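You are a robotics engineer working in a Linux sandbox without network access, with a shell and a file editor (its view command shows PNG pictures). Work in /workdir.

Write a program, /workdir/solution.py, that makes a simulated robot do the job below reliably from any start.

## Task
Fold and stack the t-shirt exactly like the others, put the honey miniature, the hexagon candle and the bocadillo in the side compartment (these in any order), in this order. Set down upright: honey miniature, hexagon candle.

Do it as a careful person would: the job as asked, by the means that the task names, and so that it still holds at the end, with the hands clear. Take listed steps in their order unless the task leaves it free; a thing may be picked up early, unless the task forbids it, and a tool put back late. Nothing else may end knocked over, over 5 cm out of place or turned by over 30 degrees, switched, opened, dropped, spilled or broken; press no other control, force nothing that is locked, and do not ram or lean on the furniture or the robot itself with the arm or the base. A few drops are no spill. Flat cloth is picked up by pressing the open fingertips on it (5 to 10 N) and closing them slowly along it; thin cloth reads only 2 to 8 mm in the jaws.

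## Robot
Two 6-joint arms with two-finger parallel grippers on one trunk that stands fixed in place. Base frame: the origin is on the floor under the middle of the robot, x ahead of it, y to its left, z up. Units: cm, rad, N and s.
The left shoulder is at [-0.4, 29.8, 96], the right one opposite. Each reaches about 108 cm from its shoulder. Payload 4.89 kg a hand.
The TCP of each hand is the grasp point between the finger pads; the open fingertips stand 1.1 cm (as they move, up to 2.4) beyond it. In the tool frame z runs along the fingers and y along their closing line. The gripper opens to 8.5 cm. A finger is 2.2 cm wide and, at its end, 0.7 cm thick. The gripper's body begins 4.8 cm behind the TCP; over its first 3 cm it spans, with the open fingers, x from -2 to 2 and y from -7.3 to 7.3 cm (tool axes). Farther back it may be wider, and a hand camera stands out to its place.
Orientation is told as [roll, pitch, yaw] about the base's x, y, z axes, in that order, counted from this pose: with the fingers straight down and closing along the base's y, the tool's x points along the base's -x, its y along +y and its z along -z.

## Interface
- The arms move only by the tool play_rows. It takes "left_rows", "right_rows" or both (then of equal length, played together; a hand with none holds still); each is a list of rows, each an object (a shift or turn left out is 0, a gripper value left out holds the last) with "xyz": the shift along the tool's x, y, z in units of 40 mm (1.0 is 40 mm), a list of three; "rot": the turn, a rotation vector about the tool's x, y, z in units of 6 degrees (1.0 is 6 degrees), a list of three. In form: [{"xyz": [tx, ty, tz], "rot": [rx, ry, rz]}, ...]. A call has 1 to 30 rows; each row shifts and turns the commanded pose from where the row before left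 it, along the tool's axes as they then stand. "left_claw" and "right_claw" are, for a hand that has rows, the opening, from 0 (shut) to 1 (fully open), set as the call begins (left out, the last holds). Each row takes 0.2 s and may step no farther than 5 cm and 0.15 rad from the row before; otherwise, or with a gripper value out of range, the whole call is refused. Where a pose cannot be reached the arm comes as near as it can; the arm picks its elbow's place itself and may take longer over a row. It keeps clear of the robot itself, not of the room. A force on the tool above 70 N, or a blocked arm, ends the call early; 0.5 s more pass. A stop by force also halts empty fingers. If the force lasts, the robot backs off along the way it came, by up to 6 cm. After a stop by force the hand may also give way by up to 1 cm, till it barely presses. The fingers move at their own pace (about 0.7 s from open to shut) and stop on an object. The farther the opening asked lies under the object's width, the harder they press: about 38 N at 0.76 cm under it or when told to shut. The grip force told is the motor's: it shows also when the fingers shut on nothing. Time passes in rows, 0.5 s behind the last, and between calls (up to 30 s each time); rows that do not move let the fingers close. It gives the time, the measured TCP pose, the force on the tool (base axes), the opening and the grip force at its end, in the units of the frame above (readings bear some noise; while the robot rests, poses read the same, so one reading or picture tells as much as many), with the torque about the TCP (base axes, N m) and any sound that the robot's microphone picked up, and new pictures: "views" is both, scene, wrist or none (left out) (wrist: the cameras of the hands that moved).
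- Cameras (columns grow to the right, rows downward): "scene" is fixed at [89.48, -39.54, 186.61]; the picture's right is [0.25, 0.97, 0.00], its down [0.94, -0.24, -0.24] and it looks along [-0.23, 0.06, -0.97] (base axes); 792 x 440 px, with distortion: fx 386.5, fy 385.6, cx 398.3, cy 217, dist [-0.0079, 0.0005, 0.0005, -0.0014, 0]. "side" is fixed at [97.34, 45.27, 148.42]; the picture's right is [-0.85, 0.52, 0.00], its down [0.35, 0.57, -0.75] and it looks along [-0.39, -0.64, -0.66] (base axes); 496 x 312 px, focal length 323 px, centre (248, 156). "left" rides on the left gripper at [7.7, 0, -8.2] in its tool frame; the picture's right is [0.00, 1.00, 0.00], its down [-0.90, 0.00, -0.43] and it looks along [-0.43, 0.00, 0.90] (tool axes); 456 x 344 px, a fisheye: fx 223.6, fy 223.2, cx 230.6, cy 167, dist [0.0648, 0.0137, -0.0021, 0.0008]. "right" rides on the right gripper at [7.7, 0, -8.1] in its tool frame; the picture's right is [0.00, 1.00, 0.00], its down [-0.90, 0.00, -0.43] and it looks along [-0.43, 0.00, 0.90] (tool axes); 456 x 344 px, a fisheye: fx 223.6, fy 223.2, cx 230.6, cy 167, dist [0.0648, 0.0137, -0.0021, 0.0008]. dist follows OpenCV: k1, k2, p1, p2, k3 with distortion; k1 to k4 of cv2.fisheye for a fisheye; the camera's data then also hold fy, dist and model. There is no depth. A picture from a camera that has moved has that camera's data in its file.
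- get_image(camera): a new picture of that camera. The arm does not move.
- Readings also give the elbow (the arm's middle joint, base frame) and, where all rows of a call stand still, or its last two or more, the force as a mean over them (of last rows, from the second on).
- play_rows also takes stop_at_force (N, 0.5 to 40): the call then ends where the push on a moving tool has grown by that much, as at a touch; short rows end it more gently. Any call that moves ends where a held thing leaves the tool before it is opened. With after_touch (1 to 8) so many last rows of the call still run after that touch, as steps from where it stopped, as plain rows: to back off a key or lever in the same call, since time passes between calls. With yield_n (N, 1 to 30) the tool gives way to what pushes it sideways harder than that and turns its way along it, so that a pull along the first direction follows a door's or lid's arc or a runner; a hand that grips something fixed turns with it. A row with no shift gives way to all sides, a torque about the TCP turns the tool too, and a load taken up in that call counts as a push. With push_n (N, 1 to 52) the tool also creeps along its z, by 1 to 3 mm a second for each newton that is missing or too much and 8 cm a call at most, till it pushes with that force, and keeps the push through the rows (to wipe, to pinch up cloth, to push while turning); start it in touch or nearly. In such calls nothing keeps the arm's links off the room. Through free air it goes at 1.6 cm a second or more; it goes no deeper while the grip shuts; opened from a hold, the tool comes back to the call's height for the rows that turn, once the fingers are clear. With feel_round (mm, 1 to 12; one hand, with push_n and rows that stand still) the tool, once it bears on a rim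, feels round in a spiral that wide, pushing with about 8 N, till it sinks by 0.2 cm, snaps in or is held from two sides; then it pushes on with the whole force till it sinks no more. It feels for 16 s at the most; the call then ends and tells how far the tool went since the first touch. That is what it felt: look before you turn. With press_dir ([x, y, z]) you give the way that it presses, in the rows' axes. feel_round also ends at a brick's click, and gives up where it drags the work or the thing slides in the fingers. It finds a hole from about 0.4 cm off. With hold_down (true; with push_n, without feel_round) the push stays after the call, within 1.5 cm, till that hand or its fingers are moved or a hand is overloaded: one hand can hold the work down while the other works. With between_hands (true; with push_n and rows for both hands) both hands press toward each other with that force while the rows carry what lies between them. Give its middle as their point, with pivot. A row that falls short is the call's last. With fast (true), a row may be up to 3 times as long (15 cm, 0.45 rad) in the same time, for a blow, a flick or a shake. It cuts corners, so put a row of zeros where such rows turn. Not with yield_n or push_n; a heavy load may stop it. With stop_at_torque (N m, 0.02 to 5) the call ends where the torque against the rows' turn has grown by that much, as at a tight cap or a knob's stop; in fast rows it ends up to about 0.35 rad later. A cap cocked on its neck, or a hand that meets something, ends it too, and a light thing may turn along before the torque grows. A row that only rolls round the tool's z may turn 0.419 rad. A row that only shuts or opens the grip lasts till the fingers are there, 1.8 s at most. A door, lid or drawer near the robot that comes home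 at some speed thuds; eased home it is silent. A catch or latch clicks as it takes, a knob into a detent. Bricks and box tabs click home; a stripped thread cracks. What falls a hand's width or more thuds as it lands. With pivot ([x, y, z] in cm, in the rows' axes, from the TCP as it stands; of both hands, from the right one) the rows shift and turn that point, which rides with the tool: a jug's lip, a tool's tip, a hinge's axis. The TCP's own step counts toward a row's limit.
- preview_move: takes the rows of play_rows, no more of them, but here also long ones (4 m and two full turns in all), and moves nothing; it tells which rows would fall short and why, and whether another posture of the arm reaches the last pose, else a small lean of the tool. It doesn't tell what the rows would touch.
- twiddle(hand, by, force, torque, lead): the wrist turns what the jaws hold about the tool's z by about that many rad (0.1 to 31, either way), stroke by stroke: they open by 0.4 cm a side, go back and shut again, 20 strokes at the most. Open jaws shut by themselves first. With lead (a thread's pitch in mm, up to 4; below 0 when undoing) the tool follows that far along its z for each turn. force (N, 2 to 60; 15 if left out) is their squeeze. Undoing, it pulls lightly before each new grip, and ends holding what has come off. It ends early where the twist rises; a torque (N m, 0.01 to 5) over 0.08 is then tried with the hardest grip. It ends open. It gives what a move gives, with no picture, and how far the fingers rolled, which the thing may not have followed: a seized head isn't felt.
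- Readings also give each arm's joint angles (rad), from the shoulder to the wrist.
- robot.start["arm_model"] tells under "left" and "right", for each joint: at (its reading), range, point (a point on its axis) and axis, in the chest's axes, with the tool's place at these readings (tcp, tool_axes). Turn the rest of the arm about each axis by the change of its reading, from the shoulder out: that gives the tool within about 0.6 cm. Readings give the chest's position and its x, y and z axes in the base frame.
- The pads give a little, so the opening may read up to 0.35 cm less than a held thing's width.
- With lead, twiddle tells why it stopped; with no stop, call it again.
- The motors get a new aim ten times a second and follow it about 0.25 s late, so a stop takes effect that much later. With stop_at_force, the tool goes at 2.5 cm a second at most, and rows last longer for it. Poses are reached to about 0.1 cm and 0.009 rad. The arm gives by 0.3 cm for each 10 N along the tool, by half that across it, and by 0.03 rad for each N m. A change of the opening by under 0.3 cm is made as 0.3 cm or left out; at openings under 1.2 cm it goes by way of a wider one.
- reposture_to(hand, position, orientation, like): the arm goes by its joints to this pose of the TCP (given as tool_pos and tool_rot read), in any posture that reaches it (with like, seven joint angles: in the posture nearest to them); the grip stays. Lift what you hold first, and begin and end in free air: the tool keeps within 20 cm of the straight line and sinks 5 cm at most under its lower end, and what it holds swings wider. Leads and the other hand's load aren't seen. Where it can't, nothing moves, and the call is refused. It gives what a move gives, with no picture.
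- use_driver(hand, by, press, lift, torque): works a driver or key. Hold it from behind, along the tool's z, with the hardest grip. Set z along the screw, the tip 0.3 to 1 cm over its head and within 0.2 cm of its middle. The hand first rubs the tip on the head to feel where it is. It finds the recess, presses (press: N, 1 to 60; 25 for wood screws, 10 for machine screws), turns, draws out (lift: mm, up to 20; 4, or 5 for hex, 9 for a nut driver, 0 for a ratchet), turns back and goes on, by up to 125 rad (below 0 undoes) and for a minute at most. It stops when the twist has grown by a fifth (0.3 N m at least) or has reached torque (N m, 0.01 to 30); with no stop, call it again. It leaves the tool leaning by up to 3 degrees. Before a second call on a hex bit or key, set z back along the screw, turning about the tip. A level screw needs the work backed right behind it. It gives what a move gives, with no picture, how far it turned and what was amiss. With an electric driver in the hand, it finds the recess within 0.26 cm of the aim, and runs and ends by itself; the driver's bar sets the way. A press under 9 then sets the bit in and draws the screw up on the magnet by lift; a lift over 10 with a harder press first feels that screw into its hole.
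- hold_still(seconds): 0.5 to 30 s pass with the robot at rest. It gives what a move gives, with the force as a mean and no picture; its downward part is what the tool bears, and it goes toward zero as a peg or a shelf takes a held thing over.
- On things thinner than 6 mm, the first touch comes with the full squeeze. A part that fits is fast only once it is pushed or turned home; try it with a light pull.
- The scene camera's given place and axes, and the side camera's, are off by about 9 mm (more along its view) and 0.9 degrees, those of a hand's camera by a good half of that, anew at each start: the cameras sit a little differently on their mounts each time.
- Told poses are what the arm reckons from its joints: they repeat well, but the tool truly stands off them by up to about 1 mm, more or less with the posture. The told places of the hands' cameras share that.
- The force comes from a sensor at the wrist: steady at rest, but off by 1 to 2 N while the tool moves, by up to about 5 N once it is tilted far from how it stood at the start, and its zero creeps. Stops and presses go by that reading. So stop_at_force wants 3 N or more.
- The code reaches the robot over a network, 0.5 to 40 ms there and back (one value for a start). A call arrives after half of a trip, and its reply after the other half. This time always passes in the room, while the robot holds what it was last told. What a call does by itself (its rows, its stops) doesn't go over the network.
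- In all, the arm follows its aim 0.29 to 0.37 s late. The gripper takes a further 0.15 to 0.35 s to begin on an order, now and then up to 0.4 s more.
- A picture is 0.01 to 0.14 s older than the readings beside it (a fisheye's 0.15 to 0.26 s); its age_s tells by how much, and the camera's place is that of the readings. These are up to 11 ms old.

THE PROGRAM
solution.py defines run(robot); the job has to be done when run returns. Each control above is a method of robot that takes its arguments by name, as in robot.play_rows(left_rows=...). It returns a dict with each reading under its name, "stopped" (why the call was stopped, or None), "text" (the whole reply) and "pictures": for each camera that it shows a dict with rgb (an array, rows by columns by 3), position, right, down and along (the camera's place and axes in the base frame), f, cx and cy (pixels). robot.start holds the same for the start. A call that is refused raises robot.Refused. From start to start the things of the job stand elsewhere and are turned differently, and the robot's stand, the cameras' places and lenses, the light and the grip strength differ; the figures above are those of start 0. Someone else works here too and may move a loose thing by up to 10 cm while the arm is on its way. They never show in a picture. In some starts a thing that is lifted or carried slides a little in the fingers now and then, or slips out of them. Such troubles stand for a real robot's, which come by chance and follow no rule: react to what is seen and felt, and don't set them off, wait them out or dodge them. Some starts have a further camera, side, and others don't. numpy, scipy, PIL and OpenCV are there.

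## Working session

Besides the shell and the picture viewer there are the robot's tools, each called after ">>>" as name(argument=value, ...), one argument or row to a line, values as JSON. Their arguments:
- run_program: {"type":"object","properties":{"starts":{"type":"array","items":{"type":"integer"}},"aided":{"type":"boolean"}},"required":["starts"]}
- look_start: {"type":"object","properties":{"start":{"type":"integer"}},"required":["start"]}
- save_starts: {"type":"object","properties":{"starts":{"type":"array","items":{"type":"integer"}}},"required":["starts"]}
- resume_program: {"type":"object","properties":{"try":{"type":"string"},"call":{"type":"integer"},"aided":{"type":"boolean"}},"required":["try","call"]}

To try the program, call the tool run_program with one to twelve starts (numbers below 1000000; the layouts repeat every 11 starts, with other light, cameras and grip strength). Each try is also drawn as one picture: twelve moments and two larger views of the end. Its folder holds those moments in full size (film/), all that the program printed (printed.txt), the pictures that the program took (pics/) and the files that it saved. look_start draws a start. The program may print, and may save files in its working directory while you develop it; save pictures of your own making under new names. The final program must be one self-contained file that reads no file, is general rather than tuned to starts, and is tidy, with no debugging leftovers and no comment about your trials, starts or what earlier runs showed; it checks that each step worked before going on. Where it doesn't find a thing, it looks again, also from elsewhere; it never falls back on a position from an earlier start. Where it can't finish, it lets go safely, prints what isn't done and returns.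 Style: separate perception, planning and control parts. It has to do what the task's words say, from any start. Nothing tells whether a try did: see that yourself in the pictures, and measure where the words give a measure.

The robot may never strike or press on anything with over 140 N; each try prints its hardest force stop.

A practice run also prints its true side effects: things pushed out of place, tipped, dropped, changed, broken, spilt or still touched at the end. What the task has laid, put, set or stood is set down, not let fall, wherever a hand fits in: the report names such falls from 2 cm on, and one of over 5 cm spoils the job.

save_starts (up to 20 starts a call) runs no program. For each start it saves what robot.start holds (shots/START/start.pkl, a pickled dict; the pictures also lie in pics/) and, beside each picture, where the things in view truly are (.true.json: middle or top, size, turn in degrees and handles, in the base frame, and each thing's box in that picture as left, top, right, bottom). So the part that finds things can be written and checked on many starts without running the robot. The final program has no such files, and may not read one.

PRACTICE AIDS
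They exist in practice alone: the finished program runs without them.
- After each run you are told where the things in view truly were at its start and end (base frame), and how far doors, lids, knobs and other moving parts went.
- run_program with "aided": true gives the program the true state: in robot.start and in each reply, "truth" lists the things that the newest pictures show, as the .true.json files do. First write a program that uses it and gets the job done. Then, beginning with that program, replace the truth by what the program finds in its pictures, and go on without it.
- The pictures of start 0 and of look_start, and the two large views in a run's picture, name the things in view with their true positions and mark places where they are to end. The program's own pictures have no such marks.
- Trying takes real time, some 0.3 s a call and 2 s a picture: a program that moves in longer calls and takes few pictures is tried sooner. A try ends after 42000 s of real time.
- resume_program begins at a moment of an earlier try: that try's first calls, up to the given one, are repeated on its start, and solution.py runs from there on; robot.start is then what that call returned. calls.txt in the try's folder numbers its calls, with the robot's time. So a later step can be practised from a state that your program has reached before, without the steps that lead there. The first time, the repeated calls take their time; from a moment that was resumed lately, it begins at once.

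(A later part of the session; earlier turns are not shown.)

```bash
cd /workdir/dev; cat src/60_planning.py src/70_control.py src/80_scene.py
```

```text
# ======================================================================================
# Planning
# ======================================================================================

def radial(hand, xy):
    """Heading from an arm's base to a place."""
    return azimuth(np.asarray(xy)[:2] - ARM_BASE[hand][:2])


def radius(hand, points):
    return np.linalg.norm(np.asarray(points)[..., :2] - ARM_BASE[hand][:2], axis=-1)


def natural_yaw(hand, xy, yaw, period=2 * np.pi):
    """Of the yaws that serve equally well, the one that twists the wrist least."""
    return radial(hand, xy) + wrap(yaw - radial(hand, xy), period)


def arm_state(hand, p):
    """The reach that an arm has to spare at a pose, and its wrist's roll."""
    position, axes = tcp_of(p)
    wrist = position - 24.2 * axes[:, 2] - ARM_BASE[hand]
    plane = azimuth(wrist) + SIDE[hand] * np.arcsin(13.3 / max(np.hypot(*wrist[:2]), 14))
    normal = np.r_[heading(plane + np.pi / 2), 0]
    out = unit(np.cross(axes[:, 2], normal))
    spare = 81.6 - np.linalg.norm(wrist - 10 * out + SIDE[hand] * 13.3 * normal)
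    return spare, np.arctan2(axes[:, 1] @ out, -axes[:, 0] @ out)


def within_reach(hand, p):
    """The same place of the fingertips, with as much more outward lean and as much less twist as the arm needs."""
    if arm_state(hand, p)[0] < 0.7:
        outward = np.r_[0, 0, 0, 0, heading(radial(hand, p))]
        low, high = 0.0, max(0.0, 1.15 + (p[2] - 96) / 100 - p[4:] @ outward[4:])
        for _ in range(9):
            middle = (low + high) / 2
            low, high = (low, middle) if arm_state(hand, p + outward * middle)[0] >= 0.7 else (middle, high)
        p = p + outward * high
    twist = p[3] - radial(hand, p)
    roll = wrap(arm_state(hand, p)[1] + twist) - twist
    return p + np.r_[0, 0, 0, roll - np.clip(roll, -2.95, 2.95), 0, 0]


def pinch_pose(hand, xy, z, yaw, width, lean=0.0, play=1.3):
    """Both open fingertips on a surface at height z, as near to the wished yaw and lean as the arm can."""
    options = [(turn, tilt) for turn in np.arange(-play, play + 0.01, 0.1) for tilt in np.arange(-0.8, 0.81, 0.1)]
    for turn, tilt in sorted(options, key=lambda o: o[0] ** 2 + 2 * (o[1] - lean) ** 2):
        lift = 1.1 * abs(np.sin(tilt)) - finger_retreat(width) * np.cos(tilt)
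        p = pose(xy, z + lift, natural_yaw(hand, xy, yaw + turn), tilt)
        spare, roll = arm_state(hand, p)
        if spare > 1 and abs(roll) < 2.8 and arm_state(hand, p + 4 * UP)[0] > 1:
            return p
    return None


def camera_pose(hand, xy, z, turn=0.0, back=0.0, side=0.0, lean=0.0):
    """Fingertips at height z with the camera `back` short of straight above a place; from afar it leans to see it."""
    yaw = radial(hand, xy) + turn
    tips = Frame(xy, yaw)((side, CAMERA_MOUNT[0] - back))
    outward, excess = heading(radial(hand, tips)), radius(hand, tips) - np.clip(radius(hand, tips), 36, 98)
    p = pose(tips - excess * outward, z, yaw, lean)
    p[4:] += outward * np.arctan2(max(excess, 0), z - TABLE_Z + 6)
    return p


def hang_pose(hand, length):
    xy = (68, SIDE[hand] * 20)
    return pose(xy, CATCH_Z + length, -SIDE[hand] * 0.3, 1.25, radial(hand, xy))


def side_view(hand, top, turn, away):
    """A pose from which a hand sees the lower end of the shirt that hangs from `top`."""
    yaw = 1.1 * radial(hand, top) + SIDE[hand] * turn
    return pose(top[:2] + (2, 0) - away * heading(yaw), CATCH_Z + 0.5, yaw, 1.05)


def cloth_hold(hand, point, lean):
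    """A pose for holding one end of a line of cloth between the hands."""
    return pose(point, point[2], radial(hand, point) - SIDE[hand] * 0.5, lean)


def swing(aims, middle, across, span, slopes, leans):
    """Ways that turn the slack line between the hands about its middle, which travels to a new place."""
    start, ways = (aims["left"][:3] + aims["right"][:3]) / 2, []
    for share, slope, lean in zip(np.linspace(0, 1, len(slopes) + 1)[1:], slopes, leans):
        half = span / 2 * np.r_[across * np.cos(slope), np.sin(slope)]
        ways.append({hand: cloth_hold(hand, start + (middle - start) * share + SIDE[hand] * half, lean) for hand in HANDS})
    return ways


def trajectory(aims, ways, pace):
    """For each hand that the ways name, its poses row by row. The hands pass each way together."""
    hands = [hand for hand in HANDS if any(hand in way for way in ways)]
    poses, times, last = {hand: [aims[hand]] for hand in hands}, [0.0], dict(aims)
    for way in ways:
        change = {hand: way.get(hand, last[hand]) - last[hand] for hand in hands}
        parts = 1 + int(max(np.linalg.norm(c * [1, 1, 1, 10, 10, 10]) for c in change.values()) / 3)
        for share in np.arange(1, parts + 1) / parts:
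            rows = 1e-6
            for hand in hands:
                poses[hand].append(within_reach(hand, last[hand] + change[hand] * share))
                step = poses[hand][-1] - poses[hand][-2]
                turn = abs(step[3]) + np.linalg.norm(step[4:])
                rows = max(rows, (np.linalg.norm(step[:3]) + TIP * np.linalg.norm(step[4:])) / pace.step, turn / pace.turn)
            times.append(times[-1] + rows)
        last.update(way)
    ticks = np.linspace(0, times[-1], int(np.ceil(times[-1])) + 1)
    window = np.ones(int(np.ceil(pace.smooth)))
    window[[0, -1]] -= (len(window) - pace.smooth) / 2

    def rounded(values):
        padded = np.pad(np.interp(ticks, times, values), len(window) - 1, "edge")
        return np.convolve(padded, window / window.sum(), "valid")[1:]

    return {hand: np.apply_along_axis(rounded, 0, np.array(poses[hand])) for hand in hands}


def rows_along(start, poses):
    """The rows of play_rows that lead from a pose through others."""
    rows, (position, axes) = [], tcp_of(start)
    for next_position, next_axes in map(tcp_of, poses):
        rows.append({"xyz": (axes.T @ (next_position - position) / 4).tolist(),
                     "rot": (Rotation.from_matrix(axes.T @ next_axes).as_rotvec() / np.radians(6)).tolist()})
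        position, axes = next_position, next_axes
    return rows


def crowding(*margins):
    """A cost that grows steeply as any margin runs out; margins are summed over their last axis."""
    return sum(np.exp(-np.clip(margin, -30, 30) / 1.5).sum(-1) for margin in margins)


def placements(xs, ys, headings):
    return np.stack(np.meshgrid(xs, ys, np.radians(headings) - np.pi / 2), -1).reshape(-1, 3)


def seen_from(trials, points):
    """Points of the room in the axes of each of the placements."""
    offsets = np.asarray(points)[None] - trials[:, None, :2]
    cos, sin = np.cos(trials[:, 2:]), np.sin(trials[:, 2:])
    return np.stack([cos * offsets[..., 0] + sin * offsets[..., 1], cos * offsets[..., 1] - sin * offsets[..., 0]], -1)


class LaySites:
    """Places to lay the shirt out: its shoulders on bare table and within reach, its sweep clear of the gifts."""

    COLLAR = np.array([0.0, 41.0])
    SHOULDERS = np.array([(-SHOULDER_X, 39.5), (SHOULDER_X, 39.5)]) - COLLAR
    NECK = np.array([(-7, 42), (0, 43), (7, 42)]) - COLLAR
    BODY = np.array([(15, 2), (24, 32), (-24, 32), (0, 14), (-15, 25)]) - COLLAR
    SWEEP = np.array([(15, 2), (26, 33), (17.4, 42.7), (7.4, 47.2), (-3, 46.8), (-15, 40), (-25, 32)]) - COLLAR

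    def __init__(self, table, gifts):
        trials = placements(np.arange(25, 105.0), np.arange(-80, 60.0), np.arange(172, 261, 4))
        cost = 0.3 * (trials[:, 2] - np.radians(135)) ** 2
        for hand, shoulder, farthest in (("right", self.SHOULDERS[0], 104), ("left", self.SHOULDERS[1], 108)):
            hold = DIAGONAL[hand] - self.COLLAR
            begin = hold + (LAY_RUN + 1) * heading(np.pi / 2 - HANG_SKEW)
            radii = radius(hand, placed(np.array([shoulder, hold, begin]), trials))
            cost += crowding((100, farthest, 110) - radii, radii[:, 2:] - 30)
        trials, cost = trials[cost < 10], cost[cost < 10]
        for points, margin in ((self.SHOULDERS, 3), (self.NECK, 0), (self.BODY, -5)):
            cost += crowding(-outside(table, placed(points, trials)) - margin)
        if len(gifts):
            cost += crowding(outside(self.SWEEP, seen_from(trials, gifts)) - 4.2)
        best = np.argsort(cost)[:20000]
        self.trials, self.cost = trials[best], cost[best]
        self.bare = placed(np.vstack([self.SHOULDERS, self.NECK]), self.trials)

    def beside(self, hamper):
        """The shirt's frame at the best site beside the hamper, and that site's cost."""
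        cost = self.cost + crowding(outside(hamper_outline(hamper), self.bare) - (3.5, 3.5, 0, 0, 0))
        x, y, turn = self.trials[cost.argmin()]
        return Frame((x, y), turn + np.pi / 2).moved(*-self.COLLAR), float(cost.min())


def pile_margin(hampers):
    """Reach to spare for folding on the pile, for each placement of the hamper."""
    left, right = np.moveaxis(placed(np.array([(-17.2, -8.6), (5.3, 4.0)]), hampers), 1, 0)
    return np.c_[104 - radius("left", left), 88 - radius("right", right)]


def as_placement(frame):
    return np.r_[frame.origin, frame.angle - np.pi / 2]


def hamper_route(start, goal, gifts):
    """Frames through which to slide the hamper so that it keeps clear of the gifts."""
    a, b = as_placement(start), as_placement(goal)
    b[2] = a[2] + wrap(b[2] - a[2])
    box, shares = rectangle(*np.array(HAMPER_SIZE) / 2), np.linspace(0, 1, 12)[:, None]

    def path(via):
        return np.vstack([a + (via - a) * shares, via + (b - via) * shares[1:]])

    def cost(via):
        length = distance(a, via) + distance(via, b) + 10 * (abs(via[2] - a[2]) + abs(b[2] - via[2]))
        return length / 20 + (crowding(outside(box, seen_from(path(via), gifts)) - 6).max() if len(gifts) else 0)

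    detours = np.stack(np.meshgrid(np.arange(-15, 16, 3), np.arange(-15, 16, 3), (-0.3, 0, 0.3)), -1).reshape(-1, 3)
    return [Frame(p[:2], p[2] + np.pi / 2) for p in path(min((a + b) / 2 + detours, key=cost))]


def working_place(hamper, table, gifts, sites):
    """Where the hamper has to stand for both hands to fold on its pile; None if it may stay."""
    if pile_margin(as_placement(hamper)[None]).min() > -2:
        return None
    trials = placements(np.arange(45, 100, 2.0), np.arange(-30, 40, 2.0), np.arange(195, 236, 5))
    cost = crowding(pile_margin(trials), -outside(table, trials[:, None, :2]) - 11)
    cost += np.linalg.norm(trials[:, :2] - hamper.origin, axis=1) / 200 + np.abs(wrap(trials[:, 2] - as_placement(hamper)[2]))
    if len(gifts):
        cost += crowding(outside(rectangle(*np.array(HAMPER_SIZE) / 2), seen_from(trials, gifts)) - 5.5)
    options = [(cost[i], Frame(trials[i, :2], trials[i, 2] + np.pi / 2)) for i in np.argsort(cost)[:150]]
    return min(options, key=lambda option: option[0] + sites.beside(option[1])[1])[1]


def protruding_grip(footprint):
    """The point of a heap's outline that stands out most from the outline to either side."""
    offsets, angles = footprint.outline - footprint.middle, np.radians(np.arange(0, 360, 5))
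    ahead, left, right = ((offsets @ heading(angles + turn)).max(0) for turn in (0, 0.87, -0.87))
    outward = heading(angles[(2 * ahead - left - right).argmax()])
    return Grip(footprint.outline[(offsets @ outward).argmax()] - 1.2 * outward, -outward, False)


def sleeve_grip(footprint):
    """A dropped shirt's sleeves end at opposite ends of the heap; the one across from its point lays it face up."""
    across = protruding_grip(footprint).inward
    outward = heading(azimuth(across) - 0.4)
    tip = footprint.outline[(footprint.outline @ outward).argmax()]
    return Grip(Frame(tip, azimuth(outward))((0.2, -1.0)), -across, True)


def middle_grip(footprint):
    return Grip(footprint.middle, protruding_grip(footprint).inward, False)


def loose_pinch(grip, hamper):
    """The hand and the pose for a grip; none if it is out of reach or a wall of the hamper could get between the jaws."""
    gap = outside(hamper_outline(hamper), grip.place)
    if gap > 3.2 or gap < -2.2 and hamper.local(grip.place)[0] < DIVIDER_X - 3:
        for hand in ("right", "left"):
            p = pinch_pose(hand, grip.place, TABLE_Z - 0.1, azimuth(-grip.inward), 4)
            if p is not None:
                return hand, p
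    return None, None


def catch_pose(hand, cloth, bite):
    """Level fingers round the lowest corner of the hanging shirt, from the side where least other cloth gets between."""
    tip = lowest_point(cloth)
    low = cloth[cloth[:, 2] < tip[2] + bite + 1.6]
    natural = 1.1 * radial(hand, tip)

    def cost(turn):
        across, ahead = Frame(tip, natural + turn).local(low).T
        foreign = (np.hypot(across, ahead) > 2.5) & (np.abs(across) < 5) & (ahead < 3.2)
        return 0.05 * foreign.sum() + abs(turn + SIDE[hand] * 0.4)

    yaw = natural + min(np.arange(-0.6, 0.51, 0.1) * SIDE[hand], key=cost)
    return pose(tip[:2] + 2.2 * heading(yaw), tip[2] + bite, yaw, np.pi / 2)


def shoulder_pinches(shirt, hamper, width=SHOULDER_JAWS):
    """For each hand, how far from the middle it pinches the shoulder line and its pose there; None if one can't."""
    pinches = {}
    for hand in HANDS:
        for clearance, x in product((2.8, 1.9), SHOULDER_X + np.array([0, -0.5, 0.5, -1, 1, -1.5, 1.5, -2, 2, -2.5, -3])):
            place = shirt((SIDE[hand] * x, top_edge(x) - 1.7 + width / 2))
            if outside(hamper_outline(hamper), place - shirt.y * width / 2) > clearance:
                p = pinch_pose(hand, place, TABLE_Z - 0.05, azimuth(-SIDE[hand] * shirt.x), width, 0.1)
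                if p is not None:
                    pinches[hand] = x, p + np.r_[0, 0, 0.05 * width, 0, -0.1 * shirt.y]
                    break
    return pinches if len(pinches) == 2 else None


def gift_yaw(hand, gift, neighbours, wished):
    """The yaw at which to take a gift: square to its sides, the fingers clear of its neighbours."""
    def cost(yaw):
        fingers = Frame(gift.place, yaw)([(-4, 0), (4, 0)])
        gaps = [np.linalg.norm(fingers - neighbour, axis=1) - 4 for neighbour in neighbours]
        return crowding(*gaps) + 0.1 * abs(yaw - wished)

    yaws = gift.angle + np.arange(0, np.pi - 0.01, gift.kind.symmetry or np.pi / 12)
    return min((natural_yaw(hand, gift.place, yaw, np.pi) for yaw in yaws), key=cost)


def low_route(start, goal, neighbours, pile):
    """A point through which to carry a gift just above the hamper's rim, past the pile and other gifts; and the cost."""
    vias = (start + goal) / 2 + np.stack(np.meshgrid(np.arange(-30, 31, 1.5), np.arange(-30, 31, 1.5)), -1).reshape(-1, 1, 2)
    shares = np.linspace(0.1, 1, 10)[:, None]
    paths = np.hstack([start + (vias - start) * shares, goal + (vias - goal) * shares])
    gaps = [outside(pile(rectangle(*PILE_HALF)), paths) - 6] + [np.linalg.norm(paths - n, axis=-1) - 6 for n in neighbours]
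    cost = (np.linalg.norm(vias - start, axis=-1) + np.linalg.norm(vias - goal, axis=-1))[:, 0]
    cost += 8 * crowding(np.min(gaps, -1).T)
    return vias[cost.argmin(), 0], float(cost.min())
< truncated lines 297-301 >
...==========================================================================

class Arms:
    """Moves of the two hands, and what they feel. A way is a dict of poses by hand."""

    def __init__(self, robot):
        self.robot = robot
        self.reading = robot.start
        self.aim = {hand: np.zeros(6) for hand in HANDS}
        self._take_stock(HANDS)

    def _take_stock(self, hands):
        for hand in hands:
            self.aim[hand] = pose_of(np.array(self.reading[hand + "_tool_pos"]), self.reading[hand + "_tool_rot"],
                                     self.aim[hand][3])

    def width(self, hand):
        return self.reading[hand + "_width"]

    def force(self, hand):
        return np.array(self.reading[hand + "_force"])

    def holds_cloth(self, hand):
        return 0.04 < self.width(hand) < THICKEST_CLOTH

    def span(self):
        return float(np.linalg.norm(self.aim["left"][:3] - self.aim["right"][:3]))

    def _play(self, rows, jaws, **options):
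        """One call of rows; False if it ended early."""
        for hand in rows:
            options[hand + "_rows"] = rows[hand]
            if jaws is not None:
                options[hand + "_claw"] = float(np.clip(jaws / OPEN, 0, 1))
        try:
            self.reading = self.robot.play_rows(**options)
            complete = not (self.reading["stopped"] or any(words in self.reading["text"] for words in ("short by", "would meet")))
        except self.robot.Refused:
            self.reading, complete = self.robot.hold_still(seconds=0.5), False
        if not complete:
            self._take_stock(rows)
        return complete

    def attempt(self, *ways, pace=PLAIN, jaws=None, rest=0, **options):
        """Go through the ways, then keep still for `rest` rows; False if the move ended early."""
        paths = {hand: np.pad(path, ((0, rest), (0, 0)), "edge") for hand, path in trajectory(self.aim, ways, pace).items()}
        if pace.step > 5 or pace.turn > 0.15:
            options["fast"] = True
        for first in range(0, len(next(iter(paths.values()))), 30):
            rows = {hand: rows_along(self.aim[hand], path[first:first + 30]) for hand, path in paths.items()}
            self.aim.update({hand: path[first:first + 30][-1] for hand, path in paths.items()})
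            if not self._play(rows, jaws, **options):
                return False
        return True

    def go(self, *ways, **options):
        """Go through the ways; it is a setback if the hands end far from the last of them."""
        if not self.attempt(*ways, **options):
            if any(np.linalg.norm(self.aim[hand][:3] - p[:3]) > 3 for hand, p in ways[-1].items()):
                raise Setback(self.reading["stopped"] or "an arm fell short of its aim")

    def move(self, hand, *poses, **options):
        self.go(*({hand: p} for p in poses), **options)

    def travel(self, way, rest=0):
        """Bring empty hands to a way, first up and clear of what stands on the table."""
        risen = {hand: self.aim[hand] + UP * max(0, min(p[2], TABLE_Z + 17) - self.aim[hand][2]) for hand, p in way.items()}
        self.attempt(risen, way, pace=BRISK, jaws=OPEN, rest=rest)

    def set_jaws(self, hands, width):
        for _ in range(2):
            if self._play({hand: [{}] for hand in hands}, width):
                break

    def let_go(self, hands, width, back, up):
        """Open just enough, draw the fingers out along themselves, and rise."""
        self.set_jaws(hands, width)
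        drawn = {hand: self.aim[hand] - np.r_[tool_axes(self.aim[hand])[:, 2] * back, 0, 0, 0] for hand in hands}
        self.attempt(drawn, {hand: p + UP * up for hand, p in drawn.items()}, pace=Pace(6, 0.14, 1))

    def touch_down(self, hand, depth, force=3):
        """Sink until something bears the hand; False if nothing does."""
        return not self.attempt({hand: self.aim[hand] - UP * depth}, pace=FEELING, stop_at_force=force)

    def _press(self, way, force):
        free = {hand: self.force(hand)[2] for hand in way}
        self.go(way)
        for _ in range(5):
            lacking = {hand: force - (self.force(hand)[2] - free[hand]) for hand in way}
            if max(lacking.values()) < 1:
                break
            self.go({hand: self.aim[hand] - UP * np.clip((lacking[hand] + 2) * 0.05, 0, 0.3) for hand in way})

    def pinch(self, way, width, force, farther, wanted=None):
        """Press open fingertips on cloth and shut them, one hand after the other so that neither drags what lies beneath.

        A hand that gets less than wanted tries again farther in.
        """
        hands, wanted = list(way), wanted or dict.fromkeys(way, FIRM_CLOTH)
        self.go({hand: p + UP * 12 for hand, p in way.items()}, {hand: p + UP * 2 for hand, p in way.items()},
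                pace=BRISK, jaws=width)
        for tries_left in (2, 1, 0):
            self._press(way, force)
            for hand in way:
                self.set_jaws([hand], 0)
            way = {hand: p + shift(farther[hand]) for hand, p in way.items() if self.width(hand) < wanted[hand]}
            if not way or not tries_left:
                break
            self.set_jaws(way, 1.5)
            self.go({hand: self.aim[hand] + UP * 2.5 for hand in way})
            self.go({hand: p + UP * 2 for hand, p in way.items()}, jaws=width, rest=3)
        if not all(self.holds_cloth(hand) for hand in hands):
            self.let_go(hands, 2.5, 0, 10)
            raise Setback("a pinch did not get the cloth alone")

    def carry(self, *ways, **options):
        """Go through the ways with cloth in every hand that moves."""
        self.go(*ways, **options)
        if not all(self.holds_cloth(hand) for hand in ways[-1]):
            raise Setback("the cloth slipped out")

    def stretch(self, most, step, tension):
        """Draw the hands apart until the cloth between them is taut."""
        apart = np.r_[unit(self.aim["left"][:3] - self.aim["right"][:3]), 0, 0, 0]
        slack = self.force("right") - self.force("left")
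        for _ in range(round(most / step)):
            self.carry({hand: self.aim[hand] + apart * SIDE[hand] * step / 2 for hand in HANDS})
            if (self.force("right") - self.force("left") - slack) @ apart[:3] / 2 > tension:
                break

    def grasp(self, hand, width):
        """Close on a rigid thing of about this width, firmly but not hard; False if there is none."""
        for squeeze in (0.45, 0.8, 1.15):
            self.set_jaws([hand], width - squeeze)
            if self.reading[hand + "_grip_force"] > 12:
                return True
        return False


# ======================================================================================
# The job
# ======================================================================================

class Scene:
    """What the robot knows of the table, and the looks by which it learns it."""

    OVERLOOKS = ((44, 42, 0.2), (55, 20, -0.3), (35, 70, -0.4))
    # height, turn, back, side and lean of the views that calibrate a hand's camera
    CALIBRATION = ((95, -0.6, 30, 0, 0.7), (98, -2.7, 8, 0, 0), (112, -1.5, 14, 10, 0), (92, 0, 6, 10, 0),
                   (100, 1.5, 10, -8, 0), (112, 2.7, 14, 0, 0), (95, 0.6, 30, 0, 0.7), (112, 0, 16, 0, 0))

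    def __init__(self, robot, arms):
        self.robot, self.arms = robot, arms
        self.errors = {}
        self.table = self.hamper = self.hamper_home = self.pile_z = self.pile_in_hamper = None
        self.gifts = []
        self.board = []             # places on the board that the gifts stand on

    @property
    def pile(self):
        return self.hamper.moved(*self.pile_in_hamper)

    @property
    def gift_places(self):
        return [spot.place for spot in self.gifts]

    def camera(self, name):
        return Camera(self.robot.get_image(camera=name)["pictures"][name], self.errors.get(name))

    def look(self, hand, xy, z, turn=0.0, back=0.0, side=0.0, lean=0.0):
        """A picture of a place from above. The other hand, if it is empty and near, makes room."""
        way, other = {hand: camera_pose(hand, xy, z, turn, back, side, lean)}, OTHER[hand]
        if distance(self.arms.aim[other], xy) < 44 and not self.arms.holds_cloth(other):
            aside = xy[:2] + 45 * unit(ARM_BASE[other][:2] + (30, SIDE[other] * 20) - xy[:2])
            way[other] = pose(aside, 106, radial(other, xy), 0.3)
        self.arms.travel(way, rest=3)
        return self.camera(hand)

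    def park(self, *hands):
        self.arms.travel({hand: pose((35, SIDE[hand] * 62), 112, 0) for hand in hands})

    def overlooks(self):
        """Pictures of the whole table from one vantage after another."""
        cameras = []
        for x, y, inward in self.OVERLOOKS:
            self.arms.travel({hand: pose((x, SIDE[hand] * y), 128, -SIDE[hand] * inward) for hand in HANDS}, rest=3)
            cameras += [self.camera(name) for name in self.robot.start["pictures"]]
            yield cameras

    def survey(self):
        """Find the pile, the hamper, the table and the gifts, and calibrate the hands' cameras on the way."""
        for cameras in self.overlooks():
            rough = spot_pile(cameras)
            close = rough is not None and self._measure_pile(rough)
            self.table = find_table(cameras + close, rough) if close else None
            if self.table is not None:
                self.hamper_home = self.hamper
                self.gifts = spot_gifts(close, self.table, self.pile)
                self.find_gifts(self.nearest_hand(self.gift_places or [rough]), len(GIFT_KINDS))
                self.board = self.gift_places
                return True
        raise Setback("no pile of folded shirts in sight")

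    def _measure_pile(self, rough):
        """Look at the pile's logo from all round with either hand; gives the pictures, or none if it is no pile."""
        logo, spread, cameras = np.r_[rough, TABLE_Z + 4.2], (5, 5, 0.25), []
        for hand in sorted(HANDS, key=lambda hand: radius(hand, rough)):
            self.park(OTHER[hand])
            pictures = [self.look(hand, logo, *view).picture for view in self.CALIBRATION]
            fit = calibrate(pictures, logo, spread)
            if fit is not None:
                (self.errors[hand], logo), spread = fit, 0.1
                cameras = [Camera(picture, fit[0]) for picture in pictures] + cameras
        if not cameras:
            return []
        pile, misfit = fit_pile(cameras[-1], logo)
        self.hamper, _ = fit_hamper(cameras[-1], [pile.moved(4.7), pile.moved(-4.7, 0, np.pi)])
        self.pile_in_hamper = (*self.hamper.local(pile.origin), wrap(pile.angle - self.hamper.angle))
        self.pile_z = logo[2] + LOGO_DEPTH
        return cameras if misfit < 1 else []

    @staticmethod
    def nearest_hand(places):
        return min(HANDS, key=lambda hand: radius(hand, places).max())

    def follow_hamper(self, camera, own_doing=False):
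        """Take the hamper's place from a picture that plainly shows it elsewhere. Where someone else put it, it belongs."""
        _, believed = fit_hamper(camera, [self.hamper], 0.5, 0.02)
        if believed < 0.05:
            hamper, contrast = fit_hamper(camera, [self.hamper], 11, 0.4)
            if contrast > max(0.05, 1.4 * believed):
                if self.hamper is self.hamper_home and not own_doing:
                    self.hamper_home = hamper
                self.hamper = hamper

    def find_gifts(self, hand, count, packed=()):
        """Look for so many loose gifts: where they were last seen, then all round the hamper."""
        areas = [np.mean(self.gift_places, 0)] if self.gifts else []
        areas += list(self.hamper([(0, 26), (24, 14), (-24, 14), (26, -14), (-26, -14), (0, -26)]))
        cameras = []
        for area in areas:
            if outside(self.table, area) < 5 and radius(hand, area) < 105:
                cameras += [self.look(hand, area, 106, 0, back, side) for back, side in ((11, 0), (3, -8), (3, 8))]
                self.gifts = [spot for spot in spot_gifts(cameras, self.table, self.pile)
                              if all(distance(spot.place, place) > 3 for place in packed)]
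                if len(self.gifts) >= count:
                    break

    def find_shirt(self):
        """The footprint of the loose shirt, seen from the near side and from above its far end."""
        for cameras in self.overlooks():
            rough = spot_loose_cloth(cameras, self.table, self.pile)
            if rough is not None:
                hand = "right" if radius("right", rough) < 110 else self.nearest_hand([rough])
                beyond = rough + 8 * heading(radial(hand, rough))
                views = [self.look(hand, rough, 108, back=16), self.look(hand, beyond, 95, -2.75, 8, 0, -0.45)]
                footprint = cloth_footprint(views, rough, self.pile)
                if footprint is not None:
                    return footprint
        raise Setback("no loose shirt in sight")


class HamperMover:
    """Slides the hamper by its end wall to where both hands can work in it, and back home."""

    HAND = "left"
    WALL = (HAMPER_SIZE[0] / 2 - 0.4, 3.5)      # between two of the gifts' places

    def __init__(self, arms, scene):
        self.arms, self.scene = arms, scene

    def is_at(self, goal, tolerance):
        hamper = self.scene.hamper
        return distance(hamper.origin, goal.origin) < tolerance and abs(wrap(hamper.angle - goal.angle)) < tolerance / 20

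    def bring(self, goal, tolerance):
        for _ in range(4):
            if self.is_at(goal, tolerance):
                return
            self._slide(hamper_route(self.scene.hamper, goal, self.scene.board + self.scene.gift_places))
            camera = self.scene.look(self.HAND, goal.origin, 112, back=16)
            self.scene.hamper, _ = fit_hamper(camera, [goal], 11, 0.5)
        if not self.is_at(goal, tolerance):
            raise Setback("the hamper would not slide")

    def bring_home(self):
        self.bring(self.scene.hamper_home, 3.5)
        return True

    def _slide(self, route):
        hand, arms = self.HAND, self.arms
        yaw = natural_yaw(hand, route[0](self.WALL), route[0].angle, np.pi)
        for lean in np.arange(0, 0.61, 0.05):
            poses = [pose(frame(self.WALL), RIM_Z - 1.8, yaw + frame.angle - route[0].angle, lean) for frame in route]
            if all(arm_state(hand, p)[0] > 1.5 for p in poses):
                break
        if not arms.holds_cloth(OTHER[hand]):
            self.scene.park(OTHER[hand])
        arms.travel({hand: poses[0] + UP * 14})
        arms.move(hand, poses[0] + UP * 9, jaws=2.8, rest=3)
        arms.move(hand, poses[0] + UP * 3)
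        if not arms.touch_down(hand, 3, 6):
            arms.set_jaws([hand], 0)
            if arms.width(hand) > 0.3:
                arms.attempt(*({hand: p} for p in poses[1:]), pace=SLIDING)
        arms.let_go([hand], 2.4, 0, 12)
```

```bash
cd /workdir/dev; cat src/85_shirt.py
```

```text
class ShirtFolder:
    """From a heap to a folded shirt on the pile. After a setback it begins again from what it then holds or sees.

    The shirt lies down face up if the right hand has its right sleeve and the left hand its left hem corner.
    """

    ROUNDS = 8
    MIDDLE_X = -6.7         # pile frame: where the middle of the doubled shirt is laid,
    HEM_Y = 8.2             # and its hem
    SIDE_LINE = 10.2        # from the shirt's middle to the line along which it is lifted again
    LINE_Y = {"right": 4.0, "left": -8.3}

    def __init__(self, arms, scene, mover):
        self.arms, self.scene, self.mover = arms, scene, mover
        self.sites = LaySites(scene.table, scene.gift_places)
        self.working_place = working_place(scene.hamper, scene.table, scene.gift_places, self.sites)
        self.next_grip = None       # where to take the shirt up again, if that is known
        self.keeper = "right"       # the hand that keeps hold, should both hold it after a setback
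        self.true_ends = set()      # the hands that hold an end of the diagonal
        self.untouched = True
        self.on_pile = False

    def fold(self):
        """True once the shirt lies neatly on the pile."""
        for _ in range(self.ROUNDS):
            try:
                holder = self.take_up()
                if self.working_place is not None and holder != self.mover.HAND:
                    self.mover.bring(self.working_place, 2.5)
                self.take_diagonal(holder)
                shirt = self.check_lay(self.lay_out())
                self.lay_double(*self.take_shoulders(shirt))
                self.fold_sides()
                self.check_fold()
                return True
            except Setback as setback:
                print("Setback with the shirt:", setback)
        return False

    def take_up(self):
        """Let the shirt hang from one hand, and tell which."""
        arms = self.arms
        holders = [hand for hand in (self.keeper, OTHER[self.keeper]) if arms.holds_cloth(hand)] or [self._pinch_loose_shirt()]
        holder, free = holders[0], OTHER[holders[0]]
        self.next_grip, self.on_pile = None, False
        self.true_ends &= {holder}
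        if free in holders and arms.span() > 36:
            self._change_hands(holder)
            return holder
        top = hang_pose(holder, 49.5 if self.untouched and self.true_ends else 45)
        self.untouched = False
        if arms.width(free) < 2:
            arms.let_go([free], 4, 8, 4)
        arms.travel({free: side_view(free, top, 0, 40) + UP * 6})
        start, reach = arms.aim[holder], radius(holder, arms.aim[holder])
        above = np.r_[start[:2] - max(0, reach - 88) * heading(radial(holder, start)), 133, start[3:]]
        lift = [start + UP * 12, above] if start[2] < 120 else []
        arms.carry(*({holder: p} for p in lift + [top - UP * 8, top]), pace=SWAYLESS)
        return holder

    def _grips(self):
        """Places at which to try and take up the loose shirt, the best first."""
        if self.next_grip is not None:
            yield self.next_grip
        for choose in [sleeve_grip] * 2 * self.untouched + [protruding_grip, middle_grip]:
            yield choose(self.scene.find_shirt())

    def _pinch_loose_shirt(self):
        """Pinch the shirt wherever it lies, and tell with which hand."""
        arms = self.arms
        for grip in self._grips():
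            hand, p = loose_pinch(grip, self.scene.hamper)
            if p is None:
                continue
            try:
                if not grip.on_sleeve:
                    arms.travel({hand: p + UP * 18})
                    arms.move(hand, p + UP * 10, jaws=4)
                    arms.touch_down(hand, 10, 4)
                    p = arms.aim[hand]
                arms.pinch({hand: p}, 4, 3, {hand: grip.inward * (0.7 if grip.on_sleeve else 1.5)})
            except Setback as setback:
                print("Setback with the shirt:", setback)
                continue
            self.true_ends = {hand} if grip.on_sleeve else set()
            return hand
        self.next_grip = None
        raise Setback("it could not be taken up")

    def take_diagonal(self, holder):
        """The lowest point of a shirt that hangs from a sleeve is the far hem corner, and the other way round."""
        length = self._catch_lowest(OTHER[holder])
        if holder not in self.true_ends or length < 43:
            self._change_hands(OTHER[holder])
            self._catch_lowest(holder)
        self.true_ends = set(HANDS)

    def _catch_lowest(self, hand):
        """Take the lowest point of the hanging shirt; gives how far it hung down."""
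        arms, holder = self.arms, OTHER[hand]
        bite, turns = 1.4, [0.55, 0.15, -0.25, -0.65]
        for _ in range(5):
            top, cameras = arms.aim[holder], []
            for turn in turns:
                arms.move(hand, side_view(hand, top, turn, 20), pace=BRISK, jaws=OPEN, rest=2)
                cameras.append(self.scene.camera(hand))
            turns.reverse()
            cloth = hanging_cloth(cameras, top)
            if cloth is None:
                continue
            lowest = lowest_point(cloth)[2]
            if lowest > CATCH_Z + 4.5:
                arms.carry({holder: top - UP * (lowest - CATCH_Z)}, pace=LOWERING)
                continue
            p = catch_pose(hand, cloth, bite)
            back = -shift(heading(p[3]))
            arms.move(hand, p + 9 * back - 4.5 * UP, p - 4 * UP, p, pace=Pace(5, 0.3, 2))
            arms.set_jaws([hand], 0)
            if arms.width(hand) >= FIRM_CLOTH:
                self.keeper = hand
                return top[2] - lowest
            arms.set_jaws([hand], OPEN)
            arms.move(hand, p - 4 * UP, p + 14 * back - 4 * UP)
            bite += 0.5
        self.put_down()
        raise Setback("the lowest corner was not caught")

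    def _change_hands(self, keeper):
        """Of two hands that hold the shirt, one rises with it while the other sinks and lets go."""
        arms, top, across = self.arms, hang_pose(keeper, 45), np.array([0.0, 1.0])
        span, steep = min(arms.span(), 45), SIDE[keeper] * 0.9
        slope = np.arcsin((arms.aim["left"][2] - arms.aim["right"][2]) / arms.span())
        middle = top[:3] - SIDE[keeper] * span / 2 * np.r_[across * np.cos(steep), np.sin(steep)]
        ways = swing(arms.aim, middle, across, span, np.linspace(slope, steep, 5)[1:], [1.2] * 4)
        ways[-1][keeper] = top
        arms.carry(*ways, pace=SWAYLESS)
        arms.let_go([OTHER[keeper]], OPEN, 10, 0)
        arms.move(OTHER[keeper], side_view(OTHER[keeper], top, 0.55, 28), pace=BRISK, rest=8)

    def lay_out(self):
        """Stretch the diagonal and drag the shirt flat, collar first; gives the frame in which it should then lie."""
        arms, scene = self.arms, self.scene
        site, _ = self.sites.beside(scene.hamper)
        ends = {hand: site(DIAGONAL[hand]) for hand in HANDS}
        track = Frame((ends["left"] + ends["right"]) / 2, site.angle - HANG_SKEW)
        high = np.sign(arms.aim["left"][2] - arms.aim["right"][2])
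        arms.carry(*swing(arms.aim, np.r_[track((0, LAY_RUN)), 111], track.x, 45, (0.87 * high, 0.35 * high, 0.087),
                          (1.04, 0.97, 0.9)), pace=SWAYLESS)
        arms.stretch(9, 1.5, 1.3)
        if arms.span() < 47:
            raise Setback("the hands do not hold the ends of its diagonal")
        half = arms.span() / 2 - 0.4

        def way(run, height, lean):
            poses = {}
            for hand in HANDS:
                lowest = 6.5 if outside(hamper_outline(scene.hamper), ends[hand]) < 7 else 3
                place = track((SIDE[hand] * half, run + track.local(ends[hand])[1] * (height < 8)))
                poses[hand] = cloth_hold(hand, np.r_[place, TABLE_Z + max(height + SIDE[hand] * 2.15, lowest)], lean)
            return poses

        arms.carry(way(LAY_RUN, 27, 0.75), way(LAY_RUN - 7, 19, 0.7), way(4, 8.1, 0.6), way(0, 3, 0.55), pace=LOWERING)
        arms.let_go(["right"], 4, 5, 6)
        return site

    def check_lay(self, site):
        """The shirt's frame, if it lies face up with its shoulders fit for a pinch. If only they are amiss, the hem stays held."""
        arms, scene = self.arms, self.scene
        for back, side in ((16, 0), (6, -8)):
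            camera = scene.look("right", site((0, 36)), 112, 0, back, side)
            scene.follow_hamper(camera)
            shirt, misfit, face_up = fit_collar(camera, site, scene.pile)
            if misfit < GOOD_COLLAR and face_up:
                break
        if face_up and (misfit >= GOOD_COLLAR or shoulder_pinches(shirt, scene.hamper) is None):
            raise Setback("its shoulders cannot be pinched as they lie")
        corner, self.true_ends = arms.aim["left"][:2], set()
        arms.let_go(["left"], 4, 5, 6)
        if misfit < GOOD_COLLAR:
            x = -SHOULDER_X if face_up else SHOULDER_X
            self.next_grip = Grip(shirt((x, top_edge(x) - 1.5)), -shirt.y, False)
        else:
            inward = unit(site(DIAGONAL["right"]) - corner)
            self.next_grip = Grip(corner + 4 * inward, inward, False)
        if not face_up:
            raise Setback("it does not lie face up")
        return shirt

    def take_shoulders(self, shirt):
        """Pinch both shoulders and lift; gives where each hand holds the shirt, and its yaw against the shirt's."""
        arms, pinches = self.arms, shoulder_pinches(shirt, self.scene.hamper)
        arms.pinch({hand: p for hand, (_, p) in pinches.items()}, SHOULDER_JAWS, 4, dict.fromkeys(HANDS, -0.4 * shirt.y))
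        self.next_grip, self.keeper = None, "right"
        arms.carry(*({hand: arms.aim[hand] + shift(-10 * shirt.y, z) for hand in HANDS} for z in (24, 42)), pace=SWAYLESS)
        return ({hand: np.array([SIDE[hand] * x, top_edge(x) - 0.9]) for hand, (x, _) in pinches.items()},
                {hand: wrap(p[3] - azimuth(-SIDE[hand] * shirt.x)) for hand, (_, p) in pinches.items()})

    def lay_double(self, holds, twists):
        """Lay the lower half on the pile, hem first, and bring the shoulders back over it, so the chest is on top."""
        arms, pile, top = self.arms, self.scene.pile, self.scene.pile_z
        middle, length = (holds["left"] + holds["right"]) / 2
        half = holds["left"][0] - middle

        def way(y, z, lean=0.0):
            poses = {}
            for hand in HANDS:
                longer, inward = holds[hand][1] - length, -SIDE[hand] * pile.x
                place = pile((self.MIDDLE_X + middle + SIDE[hand] * half, y + longer * (z < 6)))
                poses[hand] = np.r_[place, top + z + longer * (z >= 6),
                                    natural_yaw(hand, place, azimuth(inward) + 0.7 * twists[hand]),
                                    inward * (0.25 + max(0, z - 15) / 100) - pile.y * lean]
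            return poses

        arms.carry(way(self.HEM_Y - 2.5, length + 8), way(self.HEM_Y + 5, length + 4.5), pace=SWAYLESS)
        arms.stretch(3, 1.0, 0.9)
        half = arms.span() / 2 - 0.2
        crease = (self.HEM_Y - 30.3) / 2
        upright, end = length - (self.HEM_Y - crease) - 0.8, 11.3 - (NECK_Y - length)
        arms.carry(way(self.HEM_Y + 5, length + 0.5), way(self.HEM_Y - 17, length - 9.2), way(crease - 1.2, upright), pace=LOWERING)
        arms.go(way(crease + 0.5 * upright, 0.68 * upright, 0.45), way(end - 2, 4, 0.9), way(end, 1.6, 0.9), pace=LAYING)
        arms.let_go(HANDS, 2.5, 3.4, 10)
        self.next_grip = Grip(pile((self.MIDDLE_X - 5, 10.5)), -pile.y, False)

    def fold_sides(self):
        """Lift the doubled shirt along one side line, then lay it from the far sleeve on, so both sides fold under."""
        arms, scene, width = self.arms, self.scene, 5.5
        for back, side in ((16, 0), (6, 8)):
            camera = scene.look("right", scene.pile((self.MIDDLE_X, 0)), 112, 0, back, side)
            scene.follow_hamper(camera)
            logo = logo_point(camera, scene.pile((self.MIDDLE_X, 0)), scene.pile_z + 0.6)
            if logo is not None:
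                break
        else:
            raise Setback("the chest print does not show on the doubled shirt")
        pile, top = scene.pile, scene.pile_z
        middle = pile.local(logo) - LOGO_AT
        pinches = {hand: pinch_pose(hand, pile(middle + (self.SIDE_LINE, self.LINE_Y[hand])), top + 0.2,
                                    pile.angle + np.pi * (hand == "right"), width, 0.4, 0.3) for hand in HANDS}
        if any(p is None for p in pinches.values()):
            raise Setback("the side line is out of reach")
        arms.pinch(pinches, width, 7, {hand: 0.7 * SIDE[hand] * pile.y for hand in HANDS}, {"right": 0.46, "left": 0.28})
        self.next_grip, self.keeper = None, "left"
        ys = {hand: pile.local(arms.aim[hand])[1] - middle[1] + 1.2 for hand in HANDS}

        def way(x, z, lean=0.0):
            askew = min(z / 20, 1) * 0.8        # the sleeve's weight swings the hanging cloth toward the hem
            return {hand: np.r_[pile((x, ys[hand] + askew)), top + z, p[3], p[4:] * (1 - lean / 2) - pile.x * lean]
                    for hand, p in pinches.items()}

        hanging, across = 35.65 - width / 2, 21.25 - width / 2
        arms.carry(way(middle[0] + self.SIDE_LINE - 3, 12), way(6, hanging + 1.5), way(9, hanging + 1.5), pace=Pace(4.5, 0.14, 4))
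        slack = arms.span()
        arms.stretch(2.4, 0.8, 1.0)
        ys = {hand: y - SIDE[hand] * (arms.span() - slack - 0.3) / 2 for hand, y in ys.items()}
        end = self.SIDE_LINE - 0.97 * width / 2 - 0.3
        arms.carry(way(9, hanging - 1), way(-PILE_HALF[0] - 3, across, 0.2), pace=LOWERING)
        arms.go(way(0.48 * across - PILE_HALF[0], 0.7 * across, 0.6), way(end - 2, 4.6, 1.0), way(end, 2.0, 1.0), pace=LAYING)
        arms.let_go(HANDS, 2.2, 4.5, 10)
        self.next_grip, self.on_pile = Grip(pile((-5, 11.2)), -pile.y, False), True
        self._pat()

    def _pat(self):
        """Press the creases down at the four corners."""
        pile = self.scene.pile
        for x in (7.3, -7.0):
            pats = {hand: pinch_pose(hand, pile((x, y)), self.scene.pile_z + 0.7, pile.angle + np.pi * (hand == "right"), 0, 0.4, 0.3)
                    for hand, y in (("right", 6.0), ("left", -8.5))}
            pats = {hand: p for hand, p in pats.items() if p is not None}
            if pats:
                above = {hand: p + UP * 7 for hand, p in pats.items()}
                self.arms.go(above, pace=BRISK, jaws=3)
                self.arms.attempt(pats, pace=LOWERING)
                self.arms.go(above)

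    def check_fold(self):
        scene = self.scene
        for back, side in ((14, 0), (4, 6)):
            overhang, offset = judge_fold(scene.look("right", scene.pile.origin, 112, 0, back, side), scene.pile, scene.pile_z)
            if overhang < 2.5 and offset < 2.5:
                return
        raise Setback("the fold is not neat")

    def put_down(self):
        """Lower whatever cloth the hands still hold onto the free part of the table."""
        arms = self.arms
        holders = [hand for hand in HANDS if arms.holds_cloth(hand)]
        if holders:
            holder, site = holders[-1], self.sites.beside(self.scene.hamper)[0]
            if len(holders) > 1:
                arms.let_go(holders[:1], 4, 8, 4)
                self.scene.park(holders[0])
            place = site((-4 * SIDE[OTHER[holder]], 30))
            arms.attempt({holder: arms.aim[holder] + UP * max(0, 130 - arms.aim[holder][2])},
                         *({holder: pose(place, z, radial(holder, place), 0.6)} for z in (130, TABLE_Z + 6)), pace=SWAYLESS)
            arms.let_go([holder], 4, 0, 15)
```

```bash
cd /workdir/dev; cat src/90_gifts.py
```

```text
class GiftPacker:
    """Carries the gifts into the side compartment, upright and no higher than its rim demands."""

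    TRIES = 9
    SLOT_PITCH = 8.3

    def __init__(self, arms, scene):
        self.arms, self.scene = arms, scene
        self.packed = []

    def missing(self):
        names = [gift.kind.name for gift in self.packed]
        return [kind.name for kind in GIFT_KINDS if kind.name not in names] if len(names) < len(GIFT_KINDS) else []

    def slots(self):
        return self.scene.hamper([(COMPARTMENT_X, y) for y in (-self.SLOT_PITCH, 0, self.SLOT_PITCH)])

    def pack(self):
        scene = self.scene
        hand = scene.nearest_hand(scene.gift_places + list(self.slots()))
        scene.park(OTHER[hand])
        unsure = True
        for _ in range(self.TRIES):
            taken = [gift.place for gift in self.packed]
            if unsure or not scene.gifts:
                scene.follow_hamper(scene.look(hand, scene.hamper.origin, 112, back=14))
                scene.find_gifts(hand, len(GIFT_KINDS) - len(taken), taken)
            if not scene.gifts:
                return
            try:
                self._pack_one(hand, taken)
                unsure = False
            except Setback as setback:
                print("Setback with a gift:", setback)
                self.arms.let_go([hand], min(self.arms.width(hand) + 1.5, OPEN), 0, 12)
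                unsure = True
            if not self.missing():
                return

    def _pack_one(self, hand, taken):
        arms, scene = self.arms, self.scene
        free = [slot for slot in self.slots() if all(distance(slot, place) > 5.5 for place in taken)]
        if not free:
            raise Setback("no room in the compartment")
        slot = max(free, key=lambda slot: distance(slot, np.mean(scene.gift_places, 0)))

        def neighbours(spot):
            return taken + [other.place for other in scene.gifts if other is not spot]

        spot = min(scene.gifts, key=lambda spot: low_route(spot.place, slot, neighbours(spot), scene.pile)[1])
        gift = self._inspect(hand, spot.sign, spot.place)
        if gift is None:
            raise Setback("it does not stand upright where it was seen")
        if not self._in_compartment(gift):
            self._carry(hand, gift, slot, neighbours(spot))
            gift = self._inspect(hand, spot.sign, slot)
            if gift is None or not self._in_compartment(gift):
                raise Setback("it does not stand in the compartment")
        scene.gifts = [other for other in scene.gifts if other is not spot]
        self.packed.append(gift)

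    def _in_compartment(self, gift):
        x, y = self.scene.hamper.local(gift.place)
        return abs(x - COMPARTMENT_X) < 3 and abs(y) < HAMPER_SIZE[1] / 2 - 2.2

    def _inspect(self, hand, sign, place):
        for back, side in ((3, 0), (0, 4), (1, -4)):
            gift = fit_gift(self.scene.look(hand, place, 93, 0, back, side), sign, place, BOARD_Z)
            if gift is not None:
                return gift
        return None

    def _carry(self, hand, gift, slot, neighbours):
        arms, scene, width = self.arms, self.scene, gift.kind.width
        over_foot = max(0.4, gift.kind.height - 3.4) - finger_retreat(width)
        final_yaw = natural_yaw(hand, slot, scene.hamper.angle, np.pi)
        yaw = gift_yaw(hand, gift, neighbours, final_yaw)
        grip = pose(gift.place, BOARD_Z + over_foot, yaw)
        arms.move(hand, grip + UP * 11, grip + UP * 6, pace=BRISK, jaws=width + 2.5)
        arms.move(hand, grip, pace=LOWERING)
        if not arms.grasp(hand, width):
            raise Setback("the jaws closed on nothing")
        via, _ = low_route(gift.place, slot, neighbours, scene.pile)
        z = RIM_Z + 1.1 + over_foot
        arms.move(hand, pose(gift.place, z, yaw), pose(via, z, final_yaw), pose(slot, z, final_yaw),
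                  pose(slot, HAMPER_FLOOR_Z + 1.4 + over_foot, final_yaw), pace=CARRYING)
        if arms.reading[hand + "_grip_force"] < 5:
            raise Setback("it slipped out")
        arms.touch_down(hand, 2.4)
        arms.let_go([hand], arms.width(hand) + 1.5, 0, 12)


def run(robot):
    def worked(step):
        try:
            return step()
        except (Setback, robot.Refused) as trouble:
            print("Stopped:", trouble)
            return False

    arms = Arms(robot)
    scene = Scene(robot, arms)
    mover, packer = HamperMover(arms, scene), GiftPacker(arms, scene)
    folded, at_home = False, True
    if worked(scene.survey):
        folder = ShirtFolder(arms, scene, mover)
        folded = worked(folder.fold)
        worked(folder.put_down)
        if folder.on_pile:
            worked(packer.pack)
        at_home = worked(mover.bring_home)
    worked(lambda: scene.park(*HANDS))
    undone = ["fold the t-shirt neatly onto its pile"] * (not folded) + ["bring the hamper back to its place"] * (not at_home)
    undone += [f"put the {name} in the side compartment" for name in packer.missing()]
    print("Not done: " + "; ".join(undone) if undone else "Done.")
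```

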